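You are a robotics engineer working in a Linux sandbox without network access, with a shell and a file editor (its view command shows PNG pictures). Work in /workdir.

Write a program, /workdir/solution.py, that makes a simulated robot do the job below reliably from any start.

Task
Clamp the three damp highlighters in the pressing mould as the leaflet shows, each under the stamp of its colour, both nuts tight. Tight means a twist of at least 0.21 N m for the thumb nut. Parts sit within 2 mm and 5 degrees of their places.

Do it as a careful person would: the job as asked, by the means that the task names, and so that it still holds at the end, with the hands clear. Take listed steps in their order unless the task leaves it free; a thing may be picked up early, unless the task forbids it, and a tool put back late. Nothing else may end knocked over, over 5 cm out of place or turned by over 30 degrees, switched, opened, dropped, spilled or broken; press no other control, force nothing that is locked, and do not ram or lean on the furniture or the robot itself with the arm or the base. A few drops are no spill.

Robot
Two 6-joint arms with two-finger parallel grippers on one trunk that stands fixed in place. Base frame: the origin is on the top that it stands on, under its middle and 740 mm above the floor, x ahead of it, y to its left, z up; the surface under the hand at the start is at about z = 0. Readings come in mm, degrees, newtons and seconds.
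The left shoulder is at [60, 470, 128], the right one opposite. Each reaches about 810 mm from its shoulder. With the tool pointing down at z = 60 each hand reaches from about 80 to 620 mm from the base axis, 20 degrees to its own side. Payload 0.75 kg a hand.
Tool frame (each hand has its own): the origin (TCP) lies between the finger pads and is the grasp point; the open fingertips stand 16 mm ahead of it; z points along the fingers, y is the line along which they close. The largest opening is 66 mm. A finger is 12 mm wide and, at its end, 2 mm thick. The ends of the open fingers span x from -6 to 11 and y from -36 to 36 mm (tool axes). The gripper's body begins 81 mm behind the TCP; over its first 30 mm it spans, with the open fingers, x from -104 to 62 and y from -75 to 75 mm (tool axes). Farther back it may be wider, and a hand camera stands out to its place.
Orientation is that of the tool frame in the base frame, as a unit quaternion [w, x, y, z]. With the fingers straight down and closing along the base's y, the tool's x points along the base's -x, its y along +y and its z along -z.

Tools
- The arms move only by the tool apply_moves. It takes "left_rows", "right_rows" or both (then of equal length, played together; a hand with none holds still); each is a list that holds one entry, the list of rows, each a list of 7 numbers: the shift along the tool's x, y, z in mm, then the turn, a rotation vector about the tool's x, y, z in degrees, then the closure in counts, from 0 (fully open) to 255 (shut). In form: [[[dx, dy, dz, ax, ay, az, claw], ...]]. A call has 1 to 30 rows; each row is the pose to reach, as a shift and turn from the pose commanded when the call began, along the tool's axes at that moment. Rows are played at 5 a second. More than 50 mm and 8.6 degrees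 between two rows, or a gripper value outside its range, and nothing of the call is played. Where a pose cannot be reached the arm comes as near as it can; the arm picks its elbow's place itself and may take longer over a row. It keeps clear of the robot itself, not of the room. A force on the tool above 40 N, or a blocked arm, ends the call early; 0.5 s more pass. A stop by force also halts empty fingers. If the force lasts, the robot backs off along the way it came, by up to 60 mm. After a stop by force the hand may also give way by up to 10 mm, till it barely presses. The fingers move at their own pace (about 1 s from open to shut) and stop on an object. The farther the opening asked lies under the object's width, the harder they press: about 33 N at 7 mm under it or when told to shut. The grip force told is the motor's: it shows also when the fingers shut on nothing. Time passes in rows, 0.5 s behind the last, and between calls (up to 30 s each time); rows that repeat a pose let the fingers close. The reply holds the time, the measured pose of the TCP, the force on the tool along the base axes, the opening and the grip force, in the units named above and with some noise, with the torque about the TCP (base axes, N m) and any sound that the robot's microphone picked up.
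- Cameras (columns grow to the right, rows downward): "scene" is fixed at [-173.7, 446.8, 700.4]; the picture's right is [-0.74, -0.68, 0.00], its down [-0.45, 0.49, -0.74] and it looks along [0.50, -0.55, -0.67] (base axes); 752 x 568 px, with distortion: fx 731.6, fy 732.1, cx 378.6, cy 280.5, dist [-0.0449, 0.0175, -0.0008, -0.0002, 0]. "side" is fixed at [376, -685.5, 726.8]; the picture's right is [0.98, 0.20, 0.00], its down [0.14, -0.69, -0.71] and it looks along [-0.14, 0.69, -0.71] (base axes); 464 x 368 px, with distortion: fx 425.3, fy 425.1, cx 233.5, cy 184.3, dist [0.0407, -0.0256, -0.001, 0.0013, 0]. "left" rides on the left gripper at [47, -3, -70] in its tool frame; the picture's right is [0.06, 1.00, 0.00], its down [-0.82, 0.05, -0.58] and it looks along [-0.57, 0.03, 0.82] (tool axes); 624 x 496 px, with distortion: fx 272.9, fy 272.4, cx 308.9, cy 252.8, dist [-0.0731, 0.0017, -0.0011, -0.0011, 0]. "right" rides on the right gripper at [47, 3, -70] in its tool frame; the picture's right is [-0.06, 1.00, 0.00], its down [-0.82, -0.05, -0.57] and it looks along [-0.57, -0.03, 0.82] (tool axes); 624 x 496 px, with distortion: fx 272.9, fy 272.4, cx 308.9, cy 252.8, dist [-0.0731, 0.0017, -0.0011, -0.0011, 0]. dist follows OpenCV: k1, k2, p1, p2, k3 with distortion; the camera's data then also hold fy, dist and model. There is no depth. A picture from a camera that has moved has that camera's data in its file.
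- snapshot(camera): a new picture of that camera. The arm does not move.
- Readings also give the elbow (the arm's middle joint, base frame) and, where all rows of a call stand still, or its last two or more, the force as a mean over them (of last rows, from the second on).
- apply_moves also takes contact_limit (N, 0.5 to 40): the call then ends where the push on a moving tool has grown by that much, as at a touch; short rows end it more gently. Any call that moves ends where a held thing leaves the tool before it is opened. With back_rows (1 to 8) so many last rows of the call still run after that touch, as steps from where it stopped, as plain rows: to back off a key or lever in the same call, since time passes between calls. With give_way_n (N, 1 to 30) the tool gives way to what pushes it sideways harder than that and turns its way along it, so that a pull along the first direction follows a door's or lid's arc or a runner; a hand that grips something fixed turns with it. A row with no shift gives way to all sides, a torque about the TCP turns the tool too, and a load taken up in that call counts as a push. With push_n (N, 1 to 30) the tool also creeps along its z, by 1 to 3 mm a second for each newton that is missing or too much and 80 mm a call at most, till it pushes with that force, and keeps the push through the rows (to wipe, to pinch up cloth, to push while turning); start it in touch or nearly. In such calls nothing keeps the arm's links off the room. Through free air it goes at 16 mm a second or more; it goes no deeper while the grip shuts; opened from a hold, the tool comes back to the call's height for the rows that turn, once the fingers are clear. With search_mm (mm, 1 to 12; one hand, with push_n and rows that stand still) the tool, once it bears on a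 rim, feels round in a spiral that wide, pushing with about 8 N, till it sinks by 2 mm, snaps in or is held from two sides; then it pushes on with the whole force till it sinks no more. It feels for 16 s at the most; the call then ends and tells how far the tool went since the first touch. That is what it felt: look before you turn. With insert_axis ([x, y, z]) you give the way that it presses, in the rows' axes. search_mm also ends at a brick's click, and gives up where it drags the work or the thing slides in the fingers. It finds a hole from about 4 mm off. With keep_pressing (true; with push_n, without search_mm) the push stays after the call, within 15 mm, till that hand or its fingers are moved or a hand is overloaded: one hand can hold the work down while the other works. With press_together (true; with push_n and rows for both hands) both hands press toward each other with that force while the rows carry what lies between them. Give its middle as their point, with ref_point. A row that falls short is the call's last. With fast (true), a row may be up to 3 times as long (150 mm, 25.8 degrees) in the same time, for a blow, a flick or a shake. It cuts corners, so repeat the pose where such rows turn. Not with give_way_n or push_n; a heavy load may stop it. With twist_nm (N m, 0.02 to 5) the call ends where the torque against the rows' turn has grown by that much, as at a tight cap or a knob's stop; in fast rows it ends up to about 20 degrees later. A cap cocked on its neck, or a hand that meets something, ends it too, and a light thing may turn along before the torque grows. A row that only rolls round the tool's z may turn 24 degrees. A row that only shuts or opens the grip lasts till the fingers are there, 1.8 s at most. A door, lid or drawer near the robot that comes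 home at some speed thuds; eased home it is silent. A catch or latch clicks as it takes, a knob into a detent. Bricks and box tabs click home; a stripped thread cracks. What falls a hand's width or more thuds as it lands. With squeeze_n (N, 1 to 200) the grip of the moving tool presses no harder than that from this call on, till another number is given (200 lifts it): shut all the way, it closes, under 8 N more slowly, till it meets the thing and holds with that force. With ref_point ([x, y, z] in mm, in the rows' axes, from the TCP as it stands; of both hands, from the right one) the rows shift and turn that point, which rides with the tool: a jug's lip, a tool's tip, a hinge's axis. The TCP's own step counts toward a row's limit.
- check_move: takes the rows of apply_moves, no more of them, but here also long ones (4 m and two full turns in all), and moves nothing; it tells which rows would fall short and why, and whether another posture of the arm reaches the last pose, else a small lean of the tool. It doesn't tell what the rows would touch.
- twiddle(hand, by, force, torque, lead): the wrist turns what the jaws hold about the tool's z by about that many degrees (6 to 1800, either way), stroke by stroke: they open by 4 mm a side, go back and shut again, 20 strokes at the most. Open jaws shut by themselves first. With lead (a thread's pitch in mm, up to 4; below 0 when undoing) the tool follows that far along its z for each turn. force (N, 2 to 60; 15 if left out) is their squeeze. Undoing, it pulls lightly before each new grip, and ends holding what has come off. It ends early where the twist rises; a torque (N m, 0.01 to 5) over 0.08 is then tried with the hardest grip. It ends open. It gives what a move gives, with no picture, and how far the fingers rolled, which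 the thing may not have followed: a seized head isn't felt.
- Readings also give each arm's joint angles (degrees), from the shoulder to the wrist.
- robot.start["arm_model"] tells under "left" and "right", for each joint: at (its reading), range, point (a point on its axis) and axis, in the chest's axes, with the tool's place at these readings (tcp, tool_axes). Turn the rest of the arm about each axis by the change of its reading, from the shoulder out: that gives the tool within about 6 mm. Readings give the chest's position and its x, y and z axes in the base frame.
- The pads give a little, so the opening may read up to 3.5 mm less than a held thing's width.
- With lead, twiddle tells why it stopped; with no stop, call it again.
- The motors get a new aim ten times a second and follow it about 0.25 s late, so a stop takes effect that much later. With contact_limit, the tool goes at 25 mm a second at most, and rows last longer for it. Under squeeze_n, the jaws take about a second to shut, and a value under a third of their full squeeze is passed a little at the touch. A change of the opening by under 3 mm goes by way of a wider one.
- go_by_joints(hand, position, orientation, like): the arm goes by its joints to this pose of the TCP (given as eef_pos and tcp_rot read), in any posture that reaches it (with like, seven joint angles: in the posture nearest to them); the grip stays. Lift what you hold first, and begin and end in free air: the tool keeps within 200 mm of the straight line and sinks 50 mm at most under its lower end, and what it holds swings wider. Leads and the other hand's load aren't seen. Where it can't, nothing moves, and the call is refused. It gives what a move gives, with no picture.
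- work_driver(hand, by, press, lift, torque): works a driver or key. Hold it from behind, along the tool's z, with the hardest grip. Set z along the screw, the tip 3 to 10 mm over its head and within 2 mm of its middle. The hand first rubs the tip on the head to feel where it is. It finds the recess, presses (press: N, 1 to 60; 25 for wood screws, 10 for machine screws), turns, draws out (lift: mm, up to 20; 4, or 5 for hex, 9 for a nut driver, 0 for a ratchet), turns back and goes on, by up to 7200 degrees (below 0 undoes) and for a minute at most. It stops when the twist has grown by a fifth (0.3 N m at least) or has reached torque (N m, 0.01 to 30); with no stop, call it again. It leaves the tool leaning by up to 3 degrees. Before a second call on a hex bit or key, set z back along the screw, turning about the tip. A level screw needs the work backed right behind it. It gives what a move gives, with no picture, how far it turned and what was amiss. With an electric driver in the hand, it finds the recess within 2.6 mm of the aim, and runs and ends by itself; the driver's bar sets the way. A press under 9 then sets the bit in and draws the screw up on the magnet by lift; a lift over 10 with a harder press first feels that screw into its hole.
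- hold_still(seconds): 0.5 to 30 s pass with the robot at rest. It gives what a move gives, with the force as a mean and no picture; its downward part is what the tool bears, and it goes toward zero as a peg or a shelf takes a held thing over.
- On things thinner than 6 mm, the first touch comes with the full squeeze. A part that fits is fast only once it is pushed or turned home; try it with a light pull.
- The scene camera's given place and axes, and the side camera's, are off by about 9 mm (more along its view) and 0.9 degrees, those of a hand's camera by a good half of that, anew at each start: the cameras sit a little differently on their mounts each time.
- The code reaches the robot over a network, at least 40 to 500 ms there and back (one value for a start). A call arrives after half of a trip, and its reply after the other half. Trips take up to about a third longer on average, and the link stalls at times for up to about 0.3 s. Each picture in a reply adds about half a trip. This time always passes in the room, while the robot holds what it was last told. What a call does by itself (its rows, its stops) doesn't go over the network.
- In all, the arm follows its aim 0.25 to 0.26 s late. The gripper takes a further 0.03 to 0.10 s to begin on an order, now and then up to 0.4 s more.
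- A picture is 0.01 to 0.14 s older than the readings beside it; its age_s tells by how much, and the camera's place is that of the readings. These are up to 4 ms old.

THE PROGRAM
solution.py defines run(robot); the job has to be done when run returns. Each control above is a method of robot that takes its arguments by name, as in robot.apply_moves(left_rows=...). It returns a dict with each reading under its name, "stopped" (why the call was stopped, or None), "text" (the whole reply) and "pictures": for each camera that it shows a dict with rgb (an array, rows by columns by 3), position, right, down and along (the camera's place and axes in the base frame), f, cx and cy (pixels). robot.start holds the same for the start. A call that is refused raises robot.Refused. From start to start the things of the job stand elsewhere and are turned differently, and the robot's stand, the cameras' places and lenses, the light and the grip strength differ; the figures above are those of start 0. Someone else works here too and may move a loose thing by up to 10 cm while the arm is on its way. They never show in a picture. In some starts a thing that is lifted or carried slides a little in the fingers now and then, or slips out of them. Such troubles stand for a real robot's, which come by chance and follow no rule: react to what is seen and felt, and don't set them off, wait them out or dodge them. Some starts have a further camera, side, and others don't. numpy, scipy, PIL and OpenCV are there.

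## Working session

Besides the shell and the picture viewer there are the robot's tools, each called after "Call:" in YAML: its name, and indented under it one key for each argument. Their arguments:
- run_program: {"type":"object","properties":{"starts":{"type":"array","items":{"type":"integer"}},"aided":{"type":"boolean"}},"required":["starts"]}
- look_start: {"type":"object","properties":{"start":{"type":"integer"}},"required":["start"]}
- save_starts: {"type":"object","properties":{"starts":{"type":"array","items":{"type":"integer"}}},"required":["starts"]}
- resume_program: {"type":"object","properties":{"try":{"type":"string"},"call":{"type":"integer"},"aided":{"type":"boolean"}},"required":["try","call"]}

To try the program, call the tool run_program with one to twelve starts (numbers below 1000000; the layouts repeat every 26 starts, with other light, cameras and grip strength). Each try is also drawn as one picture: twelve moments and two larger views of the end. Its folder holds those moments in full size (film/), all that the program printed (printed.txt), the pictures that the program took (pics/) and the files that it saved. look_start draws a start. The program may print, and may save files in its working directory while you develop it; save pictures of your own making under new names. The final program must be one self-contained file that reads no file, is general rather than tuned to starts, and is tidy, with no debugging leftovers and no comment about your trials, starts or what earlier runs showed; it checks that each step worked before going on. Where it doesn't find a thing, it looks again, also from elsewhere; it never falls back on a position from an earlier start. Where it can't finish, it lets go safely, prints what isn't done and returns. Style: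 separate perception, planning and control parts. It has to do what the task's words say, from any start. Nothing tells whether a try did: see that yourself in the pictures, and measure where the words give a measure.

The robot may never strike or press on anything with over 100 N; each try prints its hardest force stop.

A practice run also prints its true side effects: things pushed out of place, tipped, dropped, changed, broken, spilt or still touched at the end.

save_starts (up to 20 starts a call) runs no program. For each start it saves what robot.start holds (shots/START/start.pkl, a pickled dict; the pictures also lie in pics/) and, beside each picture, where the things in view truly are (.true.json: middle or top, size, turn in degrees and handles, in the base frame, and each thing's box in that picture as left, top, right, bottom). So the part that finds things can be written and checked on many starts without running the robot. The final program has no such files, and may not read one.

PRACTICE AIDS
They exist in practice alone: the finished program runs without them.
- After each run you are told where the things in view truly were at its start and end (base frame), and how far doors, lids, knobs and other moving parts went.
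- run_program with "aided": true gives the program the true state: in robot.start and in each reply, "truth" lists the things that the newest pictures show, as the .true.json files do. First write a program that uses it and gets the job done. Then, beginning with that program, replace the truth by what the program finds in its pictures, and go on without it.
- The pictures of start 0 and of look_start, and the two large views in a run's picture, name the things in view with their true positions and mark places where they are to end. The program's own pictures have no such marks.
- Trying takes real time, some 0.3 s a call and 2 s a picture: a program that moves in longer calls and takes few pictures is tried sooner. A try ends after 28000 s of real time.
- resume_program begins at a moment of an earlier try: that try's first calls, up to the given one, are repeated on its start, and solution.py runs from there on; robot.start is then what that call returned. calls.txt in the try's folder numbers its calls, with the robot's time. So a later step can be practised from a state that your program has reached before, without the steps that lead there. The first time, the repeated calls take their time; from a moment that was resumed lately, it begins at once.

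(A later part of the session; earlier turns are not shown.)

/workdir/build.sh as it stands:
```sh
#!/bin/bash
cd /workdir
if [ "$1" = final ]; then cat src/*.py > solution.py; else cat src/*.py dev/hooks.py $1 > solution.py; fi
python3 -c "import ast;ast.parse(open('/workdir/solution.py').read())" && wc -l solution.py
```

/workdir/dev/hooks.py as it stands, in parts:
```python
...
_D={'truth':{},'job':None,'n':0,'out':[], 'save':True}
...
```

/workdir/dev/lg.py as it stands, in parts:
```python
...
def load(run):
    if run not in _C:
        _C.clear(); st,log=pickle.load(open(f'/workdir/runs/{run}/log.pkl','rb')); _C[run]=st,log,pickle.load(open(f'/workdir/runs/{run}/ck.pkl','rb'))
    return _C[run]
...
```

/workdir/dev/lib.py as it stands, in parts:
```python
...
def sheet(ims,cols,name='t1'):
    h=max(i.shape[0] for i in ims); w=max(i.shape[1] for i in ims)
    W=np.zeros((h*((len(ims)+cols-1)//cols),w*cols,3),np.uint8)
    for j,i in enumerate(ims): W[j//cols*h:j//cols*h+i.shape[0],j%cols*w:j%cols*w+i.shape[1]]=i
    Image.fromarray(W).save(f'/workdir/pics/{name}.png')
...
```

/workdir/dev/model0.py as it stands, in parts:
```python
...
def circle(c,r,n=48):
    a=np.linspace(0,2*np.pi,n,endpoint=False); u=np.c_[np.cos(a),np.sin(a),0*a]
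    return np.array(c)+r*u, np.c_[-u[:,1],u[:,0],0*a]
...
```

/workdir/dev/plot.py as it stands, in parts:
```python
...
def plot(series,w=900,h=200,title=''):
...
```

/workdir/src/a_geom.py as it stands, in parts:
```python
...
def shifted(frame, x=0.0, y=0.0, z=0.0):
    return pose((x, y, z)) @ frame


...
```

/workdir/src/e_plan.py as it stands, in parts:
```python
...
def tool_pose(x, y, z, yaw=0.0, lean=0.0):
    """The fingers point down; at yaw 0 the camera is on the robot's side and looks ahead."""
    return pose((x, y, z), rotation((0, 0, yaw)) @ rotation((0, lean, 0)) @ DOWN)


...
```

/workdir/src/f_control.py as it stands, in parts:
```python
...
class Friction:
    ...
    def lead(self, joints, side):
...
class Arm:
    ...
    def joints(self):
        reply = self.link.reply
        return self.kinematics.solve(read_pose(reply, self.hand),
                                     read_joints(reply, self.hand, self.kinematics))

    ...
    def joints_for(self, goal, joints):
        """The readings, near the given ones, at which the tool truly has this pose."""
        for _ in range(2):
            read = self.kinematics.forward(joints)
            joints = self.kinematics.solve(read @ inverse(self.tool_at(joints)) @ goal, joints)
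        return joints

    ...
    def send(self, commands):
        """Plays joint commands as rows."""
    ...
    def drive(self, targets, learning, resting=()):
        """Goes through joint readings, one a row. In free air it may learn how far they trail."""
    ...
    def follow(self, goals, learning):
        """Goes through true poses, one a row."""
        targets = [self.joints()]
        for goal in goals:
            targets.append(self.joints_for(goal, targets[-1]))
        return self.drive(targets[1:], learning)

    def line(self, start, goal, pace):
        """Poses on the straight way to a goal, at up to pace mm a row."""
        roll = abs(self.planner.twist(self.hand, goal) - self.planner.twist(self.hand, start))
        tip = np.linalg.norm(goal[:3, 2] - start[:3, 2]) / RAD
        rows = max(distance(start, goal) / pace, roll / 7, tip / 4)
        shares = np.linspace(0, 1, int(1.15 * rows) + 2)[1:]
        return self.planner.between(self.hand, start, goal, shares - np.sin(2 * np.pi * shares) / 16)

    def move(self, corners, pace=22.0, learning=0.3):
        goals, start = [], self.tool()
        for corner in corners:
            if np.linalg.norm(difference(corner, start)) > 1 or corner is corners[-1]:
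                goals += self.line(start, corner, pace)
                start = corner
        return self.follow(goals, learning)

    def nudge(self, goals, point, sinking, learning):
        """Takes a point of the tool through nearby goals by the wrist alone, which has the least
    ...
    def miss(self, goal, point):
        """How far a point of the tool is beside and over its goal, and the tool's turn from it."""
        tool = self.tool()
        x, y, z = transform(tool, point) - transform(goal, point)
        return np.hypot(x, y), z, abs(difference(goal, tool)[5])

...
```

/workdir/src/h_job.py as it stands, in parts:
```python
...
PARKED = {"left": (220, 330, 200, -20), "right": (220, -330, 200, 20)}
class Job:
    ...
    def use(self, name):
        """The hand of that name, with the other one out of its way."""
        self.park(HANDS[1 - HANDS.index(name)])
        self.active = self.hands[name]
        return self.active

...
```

Call:
run_program:
  starts: [0,5]
  aided: true

```text
start 0: the program ran to its end; ended at 176 s after 112 calls; force stops 0; side effects: none; picture: runs/012_start0/film.png
truly, at the start (base frame, mm): damp gold pan middle [380.0, 168.0, 19.0], turned 90.0 degrees; gold stamp middle [409.0, -196.0, 24.0], turned -56.0 degrees; damp rose pan middle [220.0, 168.0, 19.0], turned 90.0 degrees; rose stamp middle [433.0, -296.0, 22.0], turned 137.0 degrees; damp bronze pan middle [300.0, 168.0, 19.0], turned 90.0 degrees; bronze stamp middle [117.0, -206.0, 16.0], turned 38.0 degrees; guide plate middle [400.0, -10.0, 14.0], turned -90.0 degrees; clamp bar middle [195.0, -10.0, 13.0], turned -90.0 degrees; thumb nut middle [103.0, -329.0, 9.0], turned -165.0 degrees; thumb nut middle [308.0, -274.0,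 17.0], turned 81.0 degrees; mould base middle [295.0, -10.0, 46.0], turned -90.0 degrees; grey work board middle [300.0, -10.0, 8.0], turned -90.0 degrees; mould leaflet middle [559.0, 52.0, 133.0], turned -89.0 degrees; white wash cloth middle [255.0, -442.0, 19.0]
truly, at the end (base frame, mm): damp gold pan middle [380.0, 168.0, 19.0], turned 90.0 degrees; gold stamp middle [409.0, -196.0, 24.0], turned -56.0 degrees; damp rose pan middle [220.0, 168.0, 19.0], turned 90.0 degrees; rose stamp middle [433.0, -296.0, 22.0], turned 137.0 degrees; damp bronze pan middle [300.0, 168.0, 19.0], turned 90.0 degrees; bronze stamp middle [117.0, -206.0, 16.0], turned 38.0 degrees; guide plate middle [400.0, -10.0, 14.0], turned -90.0 degrees; clamp bar middle [195.0, -10.0, 13.0], turned -90.0 degrees; thumb nut middle [103.0, -329.0, 9.0], turned -165.0 degrees; thumb nut middle [308.0, -274.0, 17.0], turned 81.0 degrees; mould base middle [295.0, -10.0, 46.0], turned -90.0 degrees; grey work board middle [300.0, -10.0, 8.0], turned -90.0 degrees; mould leaflet middle [559.0, 52.0, 133.0], turned -89.0 degrees; white wash cloth middle [255.0, -442.0, 19.0]
left beside0 dz0 beside1 dz1 calls beside2 dz2 turn2 tilt
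[[ 0.2  0.6  0.2  0.5  0.8  2.   0.5]
 [ 0.2  0.4 -0.1 -1.6  0.9  1.4 -0.6]
 [ 1.3  0.4  0.1  0.4  0.8  0.3  0.2]
 [ 0.5 -0.9  0.9 -0.7  2.2  0.1 -0.7]
 [ 6.   4.   4.   2.   6.   5.   1. ]
 [ 0.4  0.6  0.8  1.1  0.8  2.3  0.5]
 [-1.  -1.3 -1.1  0.1 -1.5 -0.   0.2]
 [ 0.1  0.   0.   0.   0.2  0.   0.1]
 [ 0.7  1.1  0.9  0.5  0.6  0.2  0.8]]
right beside0 dz0 beside1 dz1 calls beside2 dz2 turn2 tilt
[[ 0.1  0.8  0.7  0.8  0.7  0.4  0.3]
 [ 1.9 -0.2  0.1 -0.1 -0.3 -0.1  0.2]
 [ 0.3  0.2  0.8  1.   0.5  0.3  0.3]
 [-1.2  0.1 -1.1  2.2  0.6 -1.1  0.3]
 [ 2.   4.   6.   6.   6.   1.   1. ]
 [ 0.2  1.7  0.6  0.2  2.1  0.5  0.5]
 [-0.8  1.3  1.9 -0.3  1.4 -1.5 -0.5]
 [ 0.1  0.1  0.   0.   0.4  0.3  0.1]
 [ 0.5  0.6  0.3  0.6  0.5  0.6  0.7]]

start 5: the program ran to its end; ended at 152 s after 102 calls; force stops 0; side effects: none; picture: runs/012_start5/film.png
truly, at the start (base frame, mm): damp gold pan middle [380.0, 168.0, 19.0], turned 90.0 degrees; gold stamp middle [488.0, -312.0, 16.0], turned 120.0 degrees; damp rose pan middle [220.0, 168.0, 19.0], turned 90.0 degrees; rose stamp middle [376.0, -158.0, 24.0], turned 10.0 degrees; damp bronze pan middle [300.0, 168.0, 19.0], turned 90.0 degrees; bronze stamp middle [176.0, -261.0, 24.0], turned 163.0 degrees; guide plate middle [400.0, -10.0, 14.0], turned -90.0 degrees; clamp bar middle [195.0, -10.0, 13.0], turned -90.0 degrees; thumb nut middle [374.0, -275.0, 17.0], turned 84.0 degrees; thumb nut middle [118.0, -34.0, 9.0], turned -127.0 degrees; mould base middle [295.0, -10.0, 46.0], turned -90.0 degrees; grey work board middle [300.0, -10.0, 8.0], turned -90.0 degrees; mould leaflet middle [561.0, -36.0, 133.0], turned -89.0 degrees; white wash cloth middle [255.0, -442.0, 19.0]
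truly, at the end (base frame, mm): damp gold pan middle [380.0, 168.0, 19.0], turned 90.0 degrees; gold stamp middle [488.0, -312.0, 16.0], turned 120.0 degrees; damp rose pan middle [220.0, 168.0, 19.0], turned 90.0 degrees; rose stamp middle [376.0, -158.0, 24.0], turned 10.0 degrees; damp bronze pan middle [300.0, 168.0, 19.0], turned 90.0 degrees; bronze stamp middle [176.0, -261.0, 24.0], turned 163.0 degrees; guide plate middle [400.0, -10.0, 14.0], turned -90.0 degrees; clamp bar middle [195.0, -10.0, 13.0], turned -90.0 degrees; thumb nut middle [374.0, -275.0, 17.0], turned 84.0 degrees; thumb nut middle [118.0, -34.0, 9.0], turned -127.0 degrees; mould base middle [295.0, -10.0, 46.0], turned -90.0 degrees; grey work board middle [300.0, -10.0, 8.0], turned -90.0 degrees; mould leaflet middle [561.0, -36.0, 133.0], turned -89.0 degrees; white wash cloth middle [255.0, -442.0, 19.0]
left beside0 dz0 beside1 dz1 calls beside2 dz2 turn2 tilt
[[ 0.8  1.3  1.2  1.1  1.2  0.4  1.1]
 [ 0.1 -0.1  0.4  0.6 -0.8  0.8  0. ]
 [ 0.4  0.3  0.1  0.3  0.4  0.4  0.4]
 [-0.7 -0.4 -0.   1.1  1.2  1.6  0.3]
 [ 4.   6.   1.   1.   4.   3.   3. ]
 [ 0.8  0.9  0.4  1.1  0.8  1.1  0.8]
 [-1.8 -0.3  0.2  0.2  1.9  1.4 -0.6]
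 [ 0.1  0.   0.1  0.   0.   0.   0.1]
 [ 1.3  1.5  0.6  0.8  1.2  0.2  0.9]]
right beside0 dz0 beside1 dz1 calls beside2 dz2 turn2 tilt
[[ 0.9  0.9  0.5  1.2  0.6  1.4  0.9]
 [ 1.5 -1.1  1.6 -2.2 -0.1  0.4 -2. ]
 [ 0.4  0.1  0.4  0.1  0.3  0.1  0.8]
 [-1.9 -1.4 -3.9 -3.6  0.5  0.6 -0.9]
 [ 3.   2.   5.   3.   1.   2.   6. ]
 [ 0.5  0.5  0.4  0.1  0.6  1.1  0.4]
 [ 1.2  0.3  0.3 -0.1 -1.8  0.4  1.1]
 [ 0.   0.2  0.   0.   0.1  0.3  0.1]
 [ 0.5  0.8  0.6  0.3  1.   0.7  0.4]]
```

```bash
cd /workdir; cat > dev/n3.py <<'EOF'

def _run(robot):
    _D['save']=False; j=Job(robot); np.set_printoptions(precision=2); out=[]
    a=j.hands['left']; j.hands['right'].move([tool_pose(*PARKED['right'])],32)
    g=tool_pose(330,20,130,20); a.move([shifted(g,-40,30,25)],32); a.move([shifted(g,z=14)]); a.move([shifted(g,z=6)],5)
    def go(tag,d,rep=2):
        c=a.command+np.array(d,float); a.send([c]*rep); out.append((tag,a.command.copy(),a.joints(),a.link.reply['time_s']))
    go('start',[0]*6); q=a.joints(); go('relax',q+a.friction.lead(q,np.zeros(6))-a.command)
    for k in range(3): go('still',[0]*6)
    for k in range(8): go('j6',[0,0,0,0,0,.3])
    for s in (1,-1,1): 
        for k in range(7): go('j5',[0,0,0,0,.12*s,0])
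    for s in (1,-1): 
        for k in range(7): go('j4',[0,0,0,.12*s,0,0])
    for s in (1,-1): 
        for k in range(14): go('j2',[0,.2*s,0,0,0,0])
    _pk.dump(out,open('out.pkl','wb'))
EOF
./build.sh dev/n3.py
```

```text
1966 solution.py
```

Call:
run_program:
  starts: [0]
  aided: true

```text
start 0: the program ran to its end; ended at 98 s after 80 calls; force stops 0; side effects: none; picture: runs/013_start0/film.png
truly, at the start (base frame, mm): damp gold pan middle [380.0, 168.0, 19.0], turned 90.0 degrees; gold stamp middle [409.0, -196.0, 24.0], turned -56.0 degrees; damp rose pan middle [220.0, 168.0, 19.0], turned 90.0 degrees; rose stamp middle [433.0, -296.0, 22.0], turned 137.0 degrees; damp bronze pan middle [300.0, 168.0, 19.0], turned 90.0 degrees; bronze stamp middle [117.0, -206.0, 16.0], turned 38.0 degrees; guide plate middle [400.0, -10.0, 14.0], turned -90.0 degrees; clamp bar middle [195.0, -10.0, 13.0], turned -90.0 degrees; thumb nut middle [103.0, -329.0, 9.0], turned -165.0 degrees; thumb nut middle [308.0, -274.0, 17.0], turned 81.0 degrees; mould base middle [295.0, -10.0, 46.0], turned -90.0 degrees; grey work board middle [300.0, -10.0, 8.0], turned -90.0 degrees; mould leaflet middle [559.0, 52.0, 133.0], turned -89.0 degrees; white wash cloth middle [255.0, -442.0, 19.0]
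truly, at the end (base frame, mm): damp gold pan middle [380.0, 168.0, 19.0], turned 90.0 degrees; gold stamp middle [409.0, -196.0, 24.0], turned -56.0 degrees; damp rose pan middle [220.0, 168.0, 19.0], turned 90.0 degrees; rose stamp middle [433.0, -296.0, 22.0], turned 137.0 degrees; damp bronze pan middle [300.0, 168.0, 19.0], turned 90.0 degrees; bronze stamp middle [117.0, -206.0, 16.0], turned 38.0 degrees; guide plate middle [400.0, -10.0, 14.0], turned -90.0 degrees; clamp bar middle [195.0, -10.0, 13.0], turned -90.0 degrees; thumb nut middle [103.0, -329.0, 9.0], turned -165.0 degrees; thumb nut middle [308.0, -274.0, 17.0], turned 81.0 degrees; mould base middle [295.0, -10.0, 46.0], turned -90.0 degrees; grey work board middle [300.0, -10.0, 8.0], turned -90.0 degrees; white wash cloth middle [255.0, -442.0, 19.0]; mould leaflet middle [559.0, 52.0, 133.0], turned -89.0 degrees; white tray middle [75.0, -662.0, 18.0], turned -90.0 degrees
```

```bash
cd /workdir; python3 - <<'EOF'
import pickle,numpy as np,glob
import matplotlib; matplotlib.use('Agg'); import matplotlib.pyplot as plt
o=pickle.load(open(sorted(glob.glob('/workdir/runs/013_start0/out.pkl'))[-1],'rb'))
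C=np.array([x[1] for x in o]); Q=np.array([x[2] for x in o])
f,ax=plt.subplots(3,2,figsize=(13,8))
for j,a in enumerate(ax.T.ravel()):
    a.plot(C[:,j]-C[1,j],'.-',label='cmd'); a.plot(Q[:,j]-Q[1,j],'.-',label='meas'); a.set_title(f'j{j+1}'); a.grid()
plt.tight_layout(); plt.savefig('/workdir/pics/t1.png',dpi=85)
EOF
```

```text
Traceback (most recent call last):
  File "<stdin>", line 2, in <module>
ModuleNotFoundError: No module named 'matplotlib'
```

View /workdir/pics/t1.png

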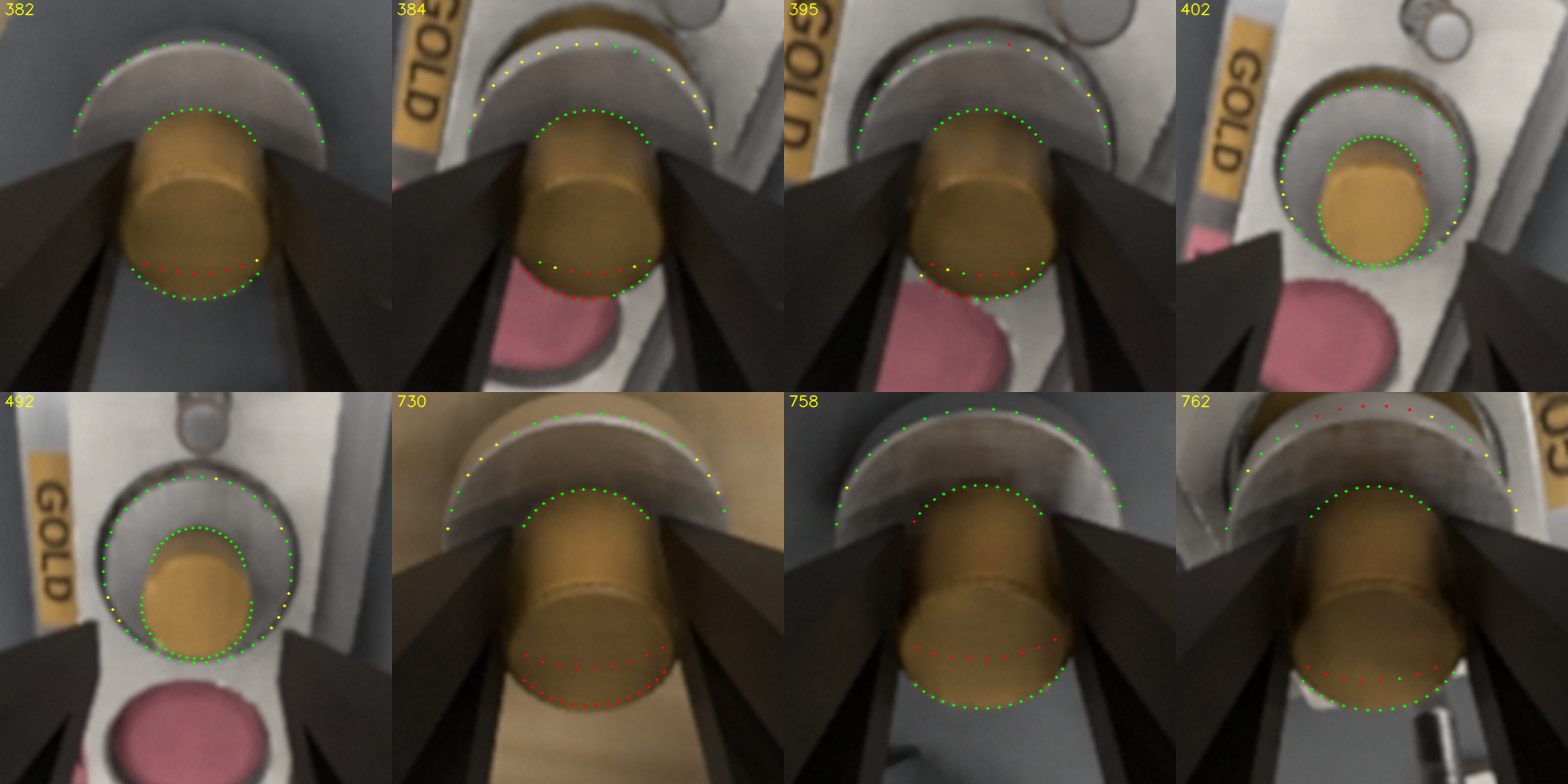

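```bash
cd /workdir; cat > dev/plot.py <<'EOF'
import cv2,numpy as np
def plot(series,title='',W=560,H=230,x=None):
    im=np.full((H,W,3),255,np.uint8); A=np.concatenate([np.asarray(s,float) for s in series]); lo,hi=np.nanmin(A),np.nanmax(A); hi=max(hi,lo+1e-6)
    st=10**np.floor(np.log10((hi-lo)/2)); st*=2 if (hi-lo)/st>10 else 1
    Y=lambda v:int(H-12-(v-lo)/(hi-lo)*(H-30))
    for v in np.arange(np.ceil(lo/st)*st,hi,st): cv2.line(im,(36,Y(v)),(W,Y(v)),(220,220,220)); cv2.putText(im,f'{v:.3g}' if abs(v)>1e-9 else '0',(0,Y(v)+4),0,.35,(0,0,0))
    for s,c in zip(series,[(255,0,0),(0,0,255),(0,150,0),(200,0,200)]):
        xs=np.arange(len(s)) if x is None else np.asarray(x,float); P=[(int(40+(u-xs.min())/(np.ptp(xs)+1e-9)*(W-48)),Y(v)) for u,v in zip(xs,s)]
        for p,q in zip(P,P[1:]): cv2.line(im,p,q,c,1,cv2.LINE_AA)
        for p in P: cv2.circle(im,p,2,c,-1)
    cv2.putText(im,title,(44,12),0,.45,(0,0,0)); return im
EOF
python3 - <<'EOF'
exec(open('/workdir/dev/lib.py').read()); exec(open('/workdir/dev/plot.py').read())
o=pickle.load(open('/workdir/runs/013_start0/out.pkl','rb'))
C=np.array([x[1] for x in o]); Q=np.array([x[2] for x in o])
sheet([plot([C[:,j]-C[1,j],Q[:,j]-Q[1,j]],f'j{j+1} cmd red, meas blue') for j in (0,3,1,4,2,5)],2)
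EOF
```

```text
(no output)
```

View /workdir/pics/t1.png

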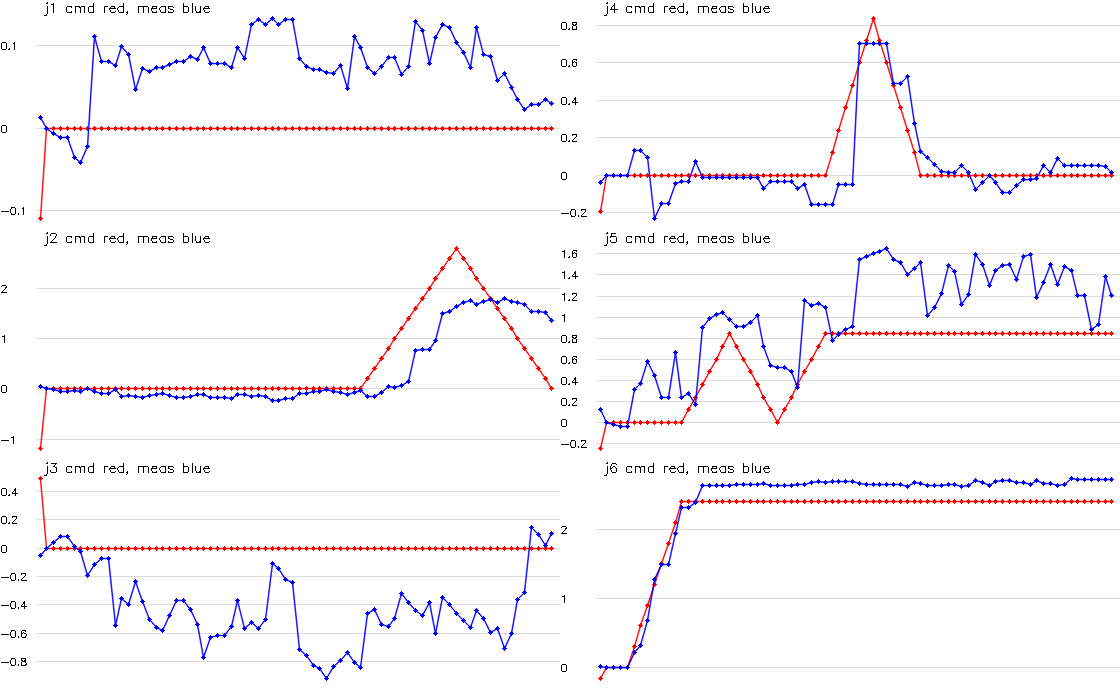

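```bash
cd /workdir; cat > dev/n3.py <<'EOF'

def _run(robot):
    _D['save']=False; j=Job(robot); np.set_printoptions(precision=2); P=np.array([0,0,19.]); rng=np.random.default_rng(2)
    for h,sg in (('left',1),('right',-1)):
        a=j.hands[h]; o=j.hands['right' if sg>0 else 'left']; o.move([tool_pose(*PARKED[o.hand])],32); R={m:[] for m in 'ABCD'}
        for k in range(12):
            mode='ABCD'[k%4]; g=tool_pose(rng.uniform(290,350),sg*rng.uniform(0,70),130,rng.uniform(-60,60))
            a.move([shifted(g,*rng.uniform(-40,40,2)*(1,.3),25),shifted(g,z=14)],32,0.2); a.move([g],5,0.2)
            for i in range(7):
                if mode=='A': a.follow([g],0.15)
                if mode=='B': a.nudge([g],P,abs(a.miss(g,P)[1])>1,0.15)
                if mode=='C':
                    q=a.joints(); t=a.joints_for(g,q); a.drive([t],0.15,np.flatnonzero(np.abs(t-q)<(.08,.25,.25,.1,.15,.2)))
                if mode=='D': a.follow([shifted(g,z=4),shifted(g,z=4),shifted(g,z=2),g],0.15)
                R[mode].append(a.miss(g,P))
        for m,r in R.items():
            r=np.array(r); print(h,m,'beside pct',np.percentile(r[:,0],[25,50,90]),'dz mean sd',r[:,1].mean().round(2),r[:,1].std().round(2),'min',r[:,1].min().round(1),'ok',((r[:,0]<.6)&(abs(r[:,1])<1)).mean().round(2))
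EOF
./build.sh dev/n3.py
```

```text
1966 solution.py
```

Call:
run_program:
  starts: [0,5]
  aided: true

```text
start 0: the program ran to its end; ended at 349 s after 218 calls; force stops 0; side effects: none; picture: runs/014_start0/film.png
truly, at the start (base frame, mm): damp gold pan middle [380.0, 168.0, 19.0], turned 90.0 degrees; gold stamp middle [409.0, -196.0, 24.0], turned -56.0 degrees; damp rose pan middle [220.0, 168.0, 19.0], turned 90.0 degrees; rose stamp middle [433.0, -296.0, 22.0], turned 137.0 degrees; damp bronze pan middle [300.0, 168.0, 19.0], turned 90.0 degrees; bronze stamp middle [117.0, -206.0, 16.0], turned 38.0 degrees; guide plate middle [400.0, -10.0, 14.0], turned -90.0 degrees; clamp bar middle [195.0, -10.0, 13.0], turned -90.0 degrees; thumb nut middle [103.0, -329.0, 9.0], turned -165.0 degrees; thumb nut middle [308.0, -274.0, 17.0], turned 81.0 degrees; mould base middle [295.0, -10.0, 46.0], turned -90.0 degrees; grey work board middle [300.0, -10.0, 8.0], turned -90.0 degrees; mould leaflet middle [559.0, 52.0, 133.0], turned -89.0 degrees; white wash cloth middle [255.0, -442.0, 19.0]
truly, at the end (base frame, mm): damp gold pan middle [380.0, 168.0, 19.0], turned 90.0 degrees; gold stamp middle [409.0, -196.0, 24.0], turned -56.0 degrees; damp rose pan middle [220.0, 168.0, 19.0], turned 90.0 degrees; rose stamp middle [433.0, -296.0, 22.0], turned 137.0 degrees; damp bronze pan middle [300.0, 168.0, 19.0], turned 90.0 degrees; bronze stamp middle [117.0, -206.0, 16.0], turned 38.0 degrees; guide plate middle [400.0, -10.0, 14.0], turned -90.0 degrees; clamp bar middle [195.0, -10.0, 13.0], turned -90.0 degrees; thumb nut middle [103.0, -329.0, 9.0], turned -165.0 degrees; thumb nut middle [308.0, -274.0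, 17.0], turned 81.0 degrees; mould base middle [295.0, -10.0, 46.0], turned -90.0 degrees; grey work board middle [300.0, -10.0, 8.0], turned -90.0 degrees; mould leaflet middle [559.0, 52.0, 133.0], turned -89.0 degrees; white wash cloth middle [255.0, -442.0, 19.0]
left A beside pct [0.39 0.57 0.93] dz mean sd -0.16 0.73 min -1.5 ok 0.52
left B beside pct [0.32 0.34 0.63] dz mean sd 0.49 1.02 min -1.9 ok 0.62
left C beside pct [0.41 0.48 0.63] dz mean sd -0.09 0.97 min -1.9 ok 0.48
left D beside pct [0.38 0.53 1.22] dz mean sd 0.08 1.05 min -2.3 ok 0.33
right A beside pct [0.26 0.43 0.67] dz mean sd -0.22 0.93 min -1.8 ok 0.62
right B beside pct [0.39 0.67 1.09] dz mean sd -0.23 1.12 min -2.4 ok 0.24
right C beside pct [0.68 0.88 1.16] dz mean sd 0.75 0.58 min -0.5 ok 0.0
right D beside pct [0.31 0.5  0.89] dz mean sd -0.39 1.1 min -2.1 ok 0.38

start 5: the program ran to its end; ended at 321 s after 218 calls; force stops 0; side effects: none; picture: runs/014_start5/film.png
truly, at the start (base frame, mm): damp gold pan middle [380.0, 168.0, 19.0], turned 90.0 degrees; gold stamp middle [488.0, -312.0, 16.0], turned 120.0 degrees; damp rose pan middle [220.0, 168.0, 19.0], turned 90.0 degrees; rose stamp middle [376.0, -158.0, 24.0], turned 10.0 degrees; damp bronze pan middle [300.0, 168.0, 19.0], turned 90.0 degrees; bronze stamp middle [176.0, -261.0, 24.0], turned 163.0 degrees; guide plate middle [400.0, -10.0, 14.0], turned -90.0 degrees; clamp bar middle [195.0, -10.0, 13.0], turned -90.0 degrees; thumb nut middle [374.0, -275.0, 17.0], turned 84.0 degrees; thumb nut middle [118.0, -34.0, 9.0], turned -127.0 degrees; mould base middle [295.0, -10.0, 46.0], turned -90.0 degrees; grey work board middle [300.0, -10.0, 8.0], turned -90.0 degrees; mould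 leaflet middle [561.0, -36.0, 133.0], turned -89.0 degrees; white wash cloth middle [255.0, -442.0, 19.0]
truly, at the end (base frame, mm): damp gold pan middle [380.0, 168.0, 19.0], turned 90.0 degrees; gold stamp middle [488.0, -312.0, 16.0], turned 120.0 degrees; damp rose pan middle [220.0, 168.0, 19.0], turned 90.0 degrees; rose stamp middle [376.0, -158.0, 24.0], turned 10.0 degrees; damp bronze pan middle [300.0, 168.0, 19.0], turned 90.0 degrees; bronze stamp middle [176.0, -261.0, 24.0], turned 163.0 degrees; guide plate middle [400.0, -10.0, 14.0], turned -90.0 degrees; clamp bar middle [195.0, -10.0, 13.0], turned -90.0 degrees; thumb nut middle [374.0, -275.0, 17.0], turned 84.0 degrees; thumb nut middle [118.0, -34.0, 9.0], turned -127.0 degrees; mould base middle [295.0, -10.0, 46.0], turned -90.0 degrees; grey work board middle [300.0, -10.0, 8.0], turned -90.0 degrees; mould leaflet middle [561.0, -36.0, 133.0], turned -89.0 degrees; white wash cloth middle [255.0, -442.0, 19.0]
left A beside pct [0.57 0.73 1.85] dz mean sd -0.06 1.16 min -2.3 ok 0.24
left B beside pct [0.26 0.35 0.81] dz mean sd 0.62 0.92 min -0.6 ok 0.52
left C beside pct [0.39 0.43 0.63] dz mean sd 1.44 1.37 min -0.9 ok 0.29
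left D beside pct [0.27 0.78 1.18] dz mean sd 0.15 1.96 min -3.6 ok 0.19
right A beside pct [0.76 0.98 1.46] dz mean sd -0.53 1.04 min -2.5 ok 0.05
right B beside pct [0.19 0.48 1.02] dz mean sd -0.22 0.96 min -2.9 ok 0.52
right C beside pct [0.25 0.42 1.  ] dz mean sd 0.22 1.89 min -4.0 ok 0.29
right D beside pct [0.36 0.64 1.23] dz mean sd 0.08 1.68 min -3.0 ok 0.24
```

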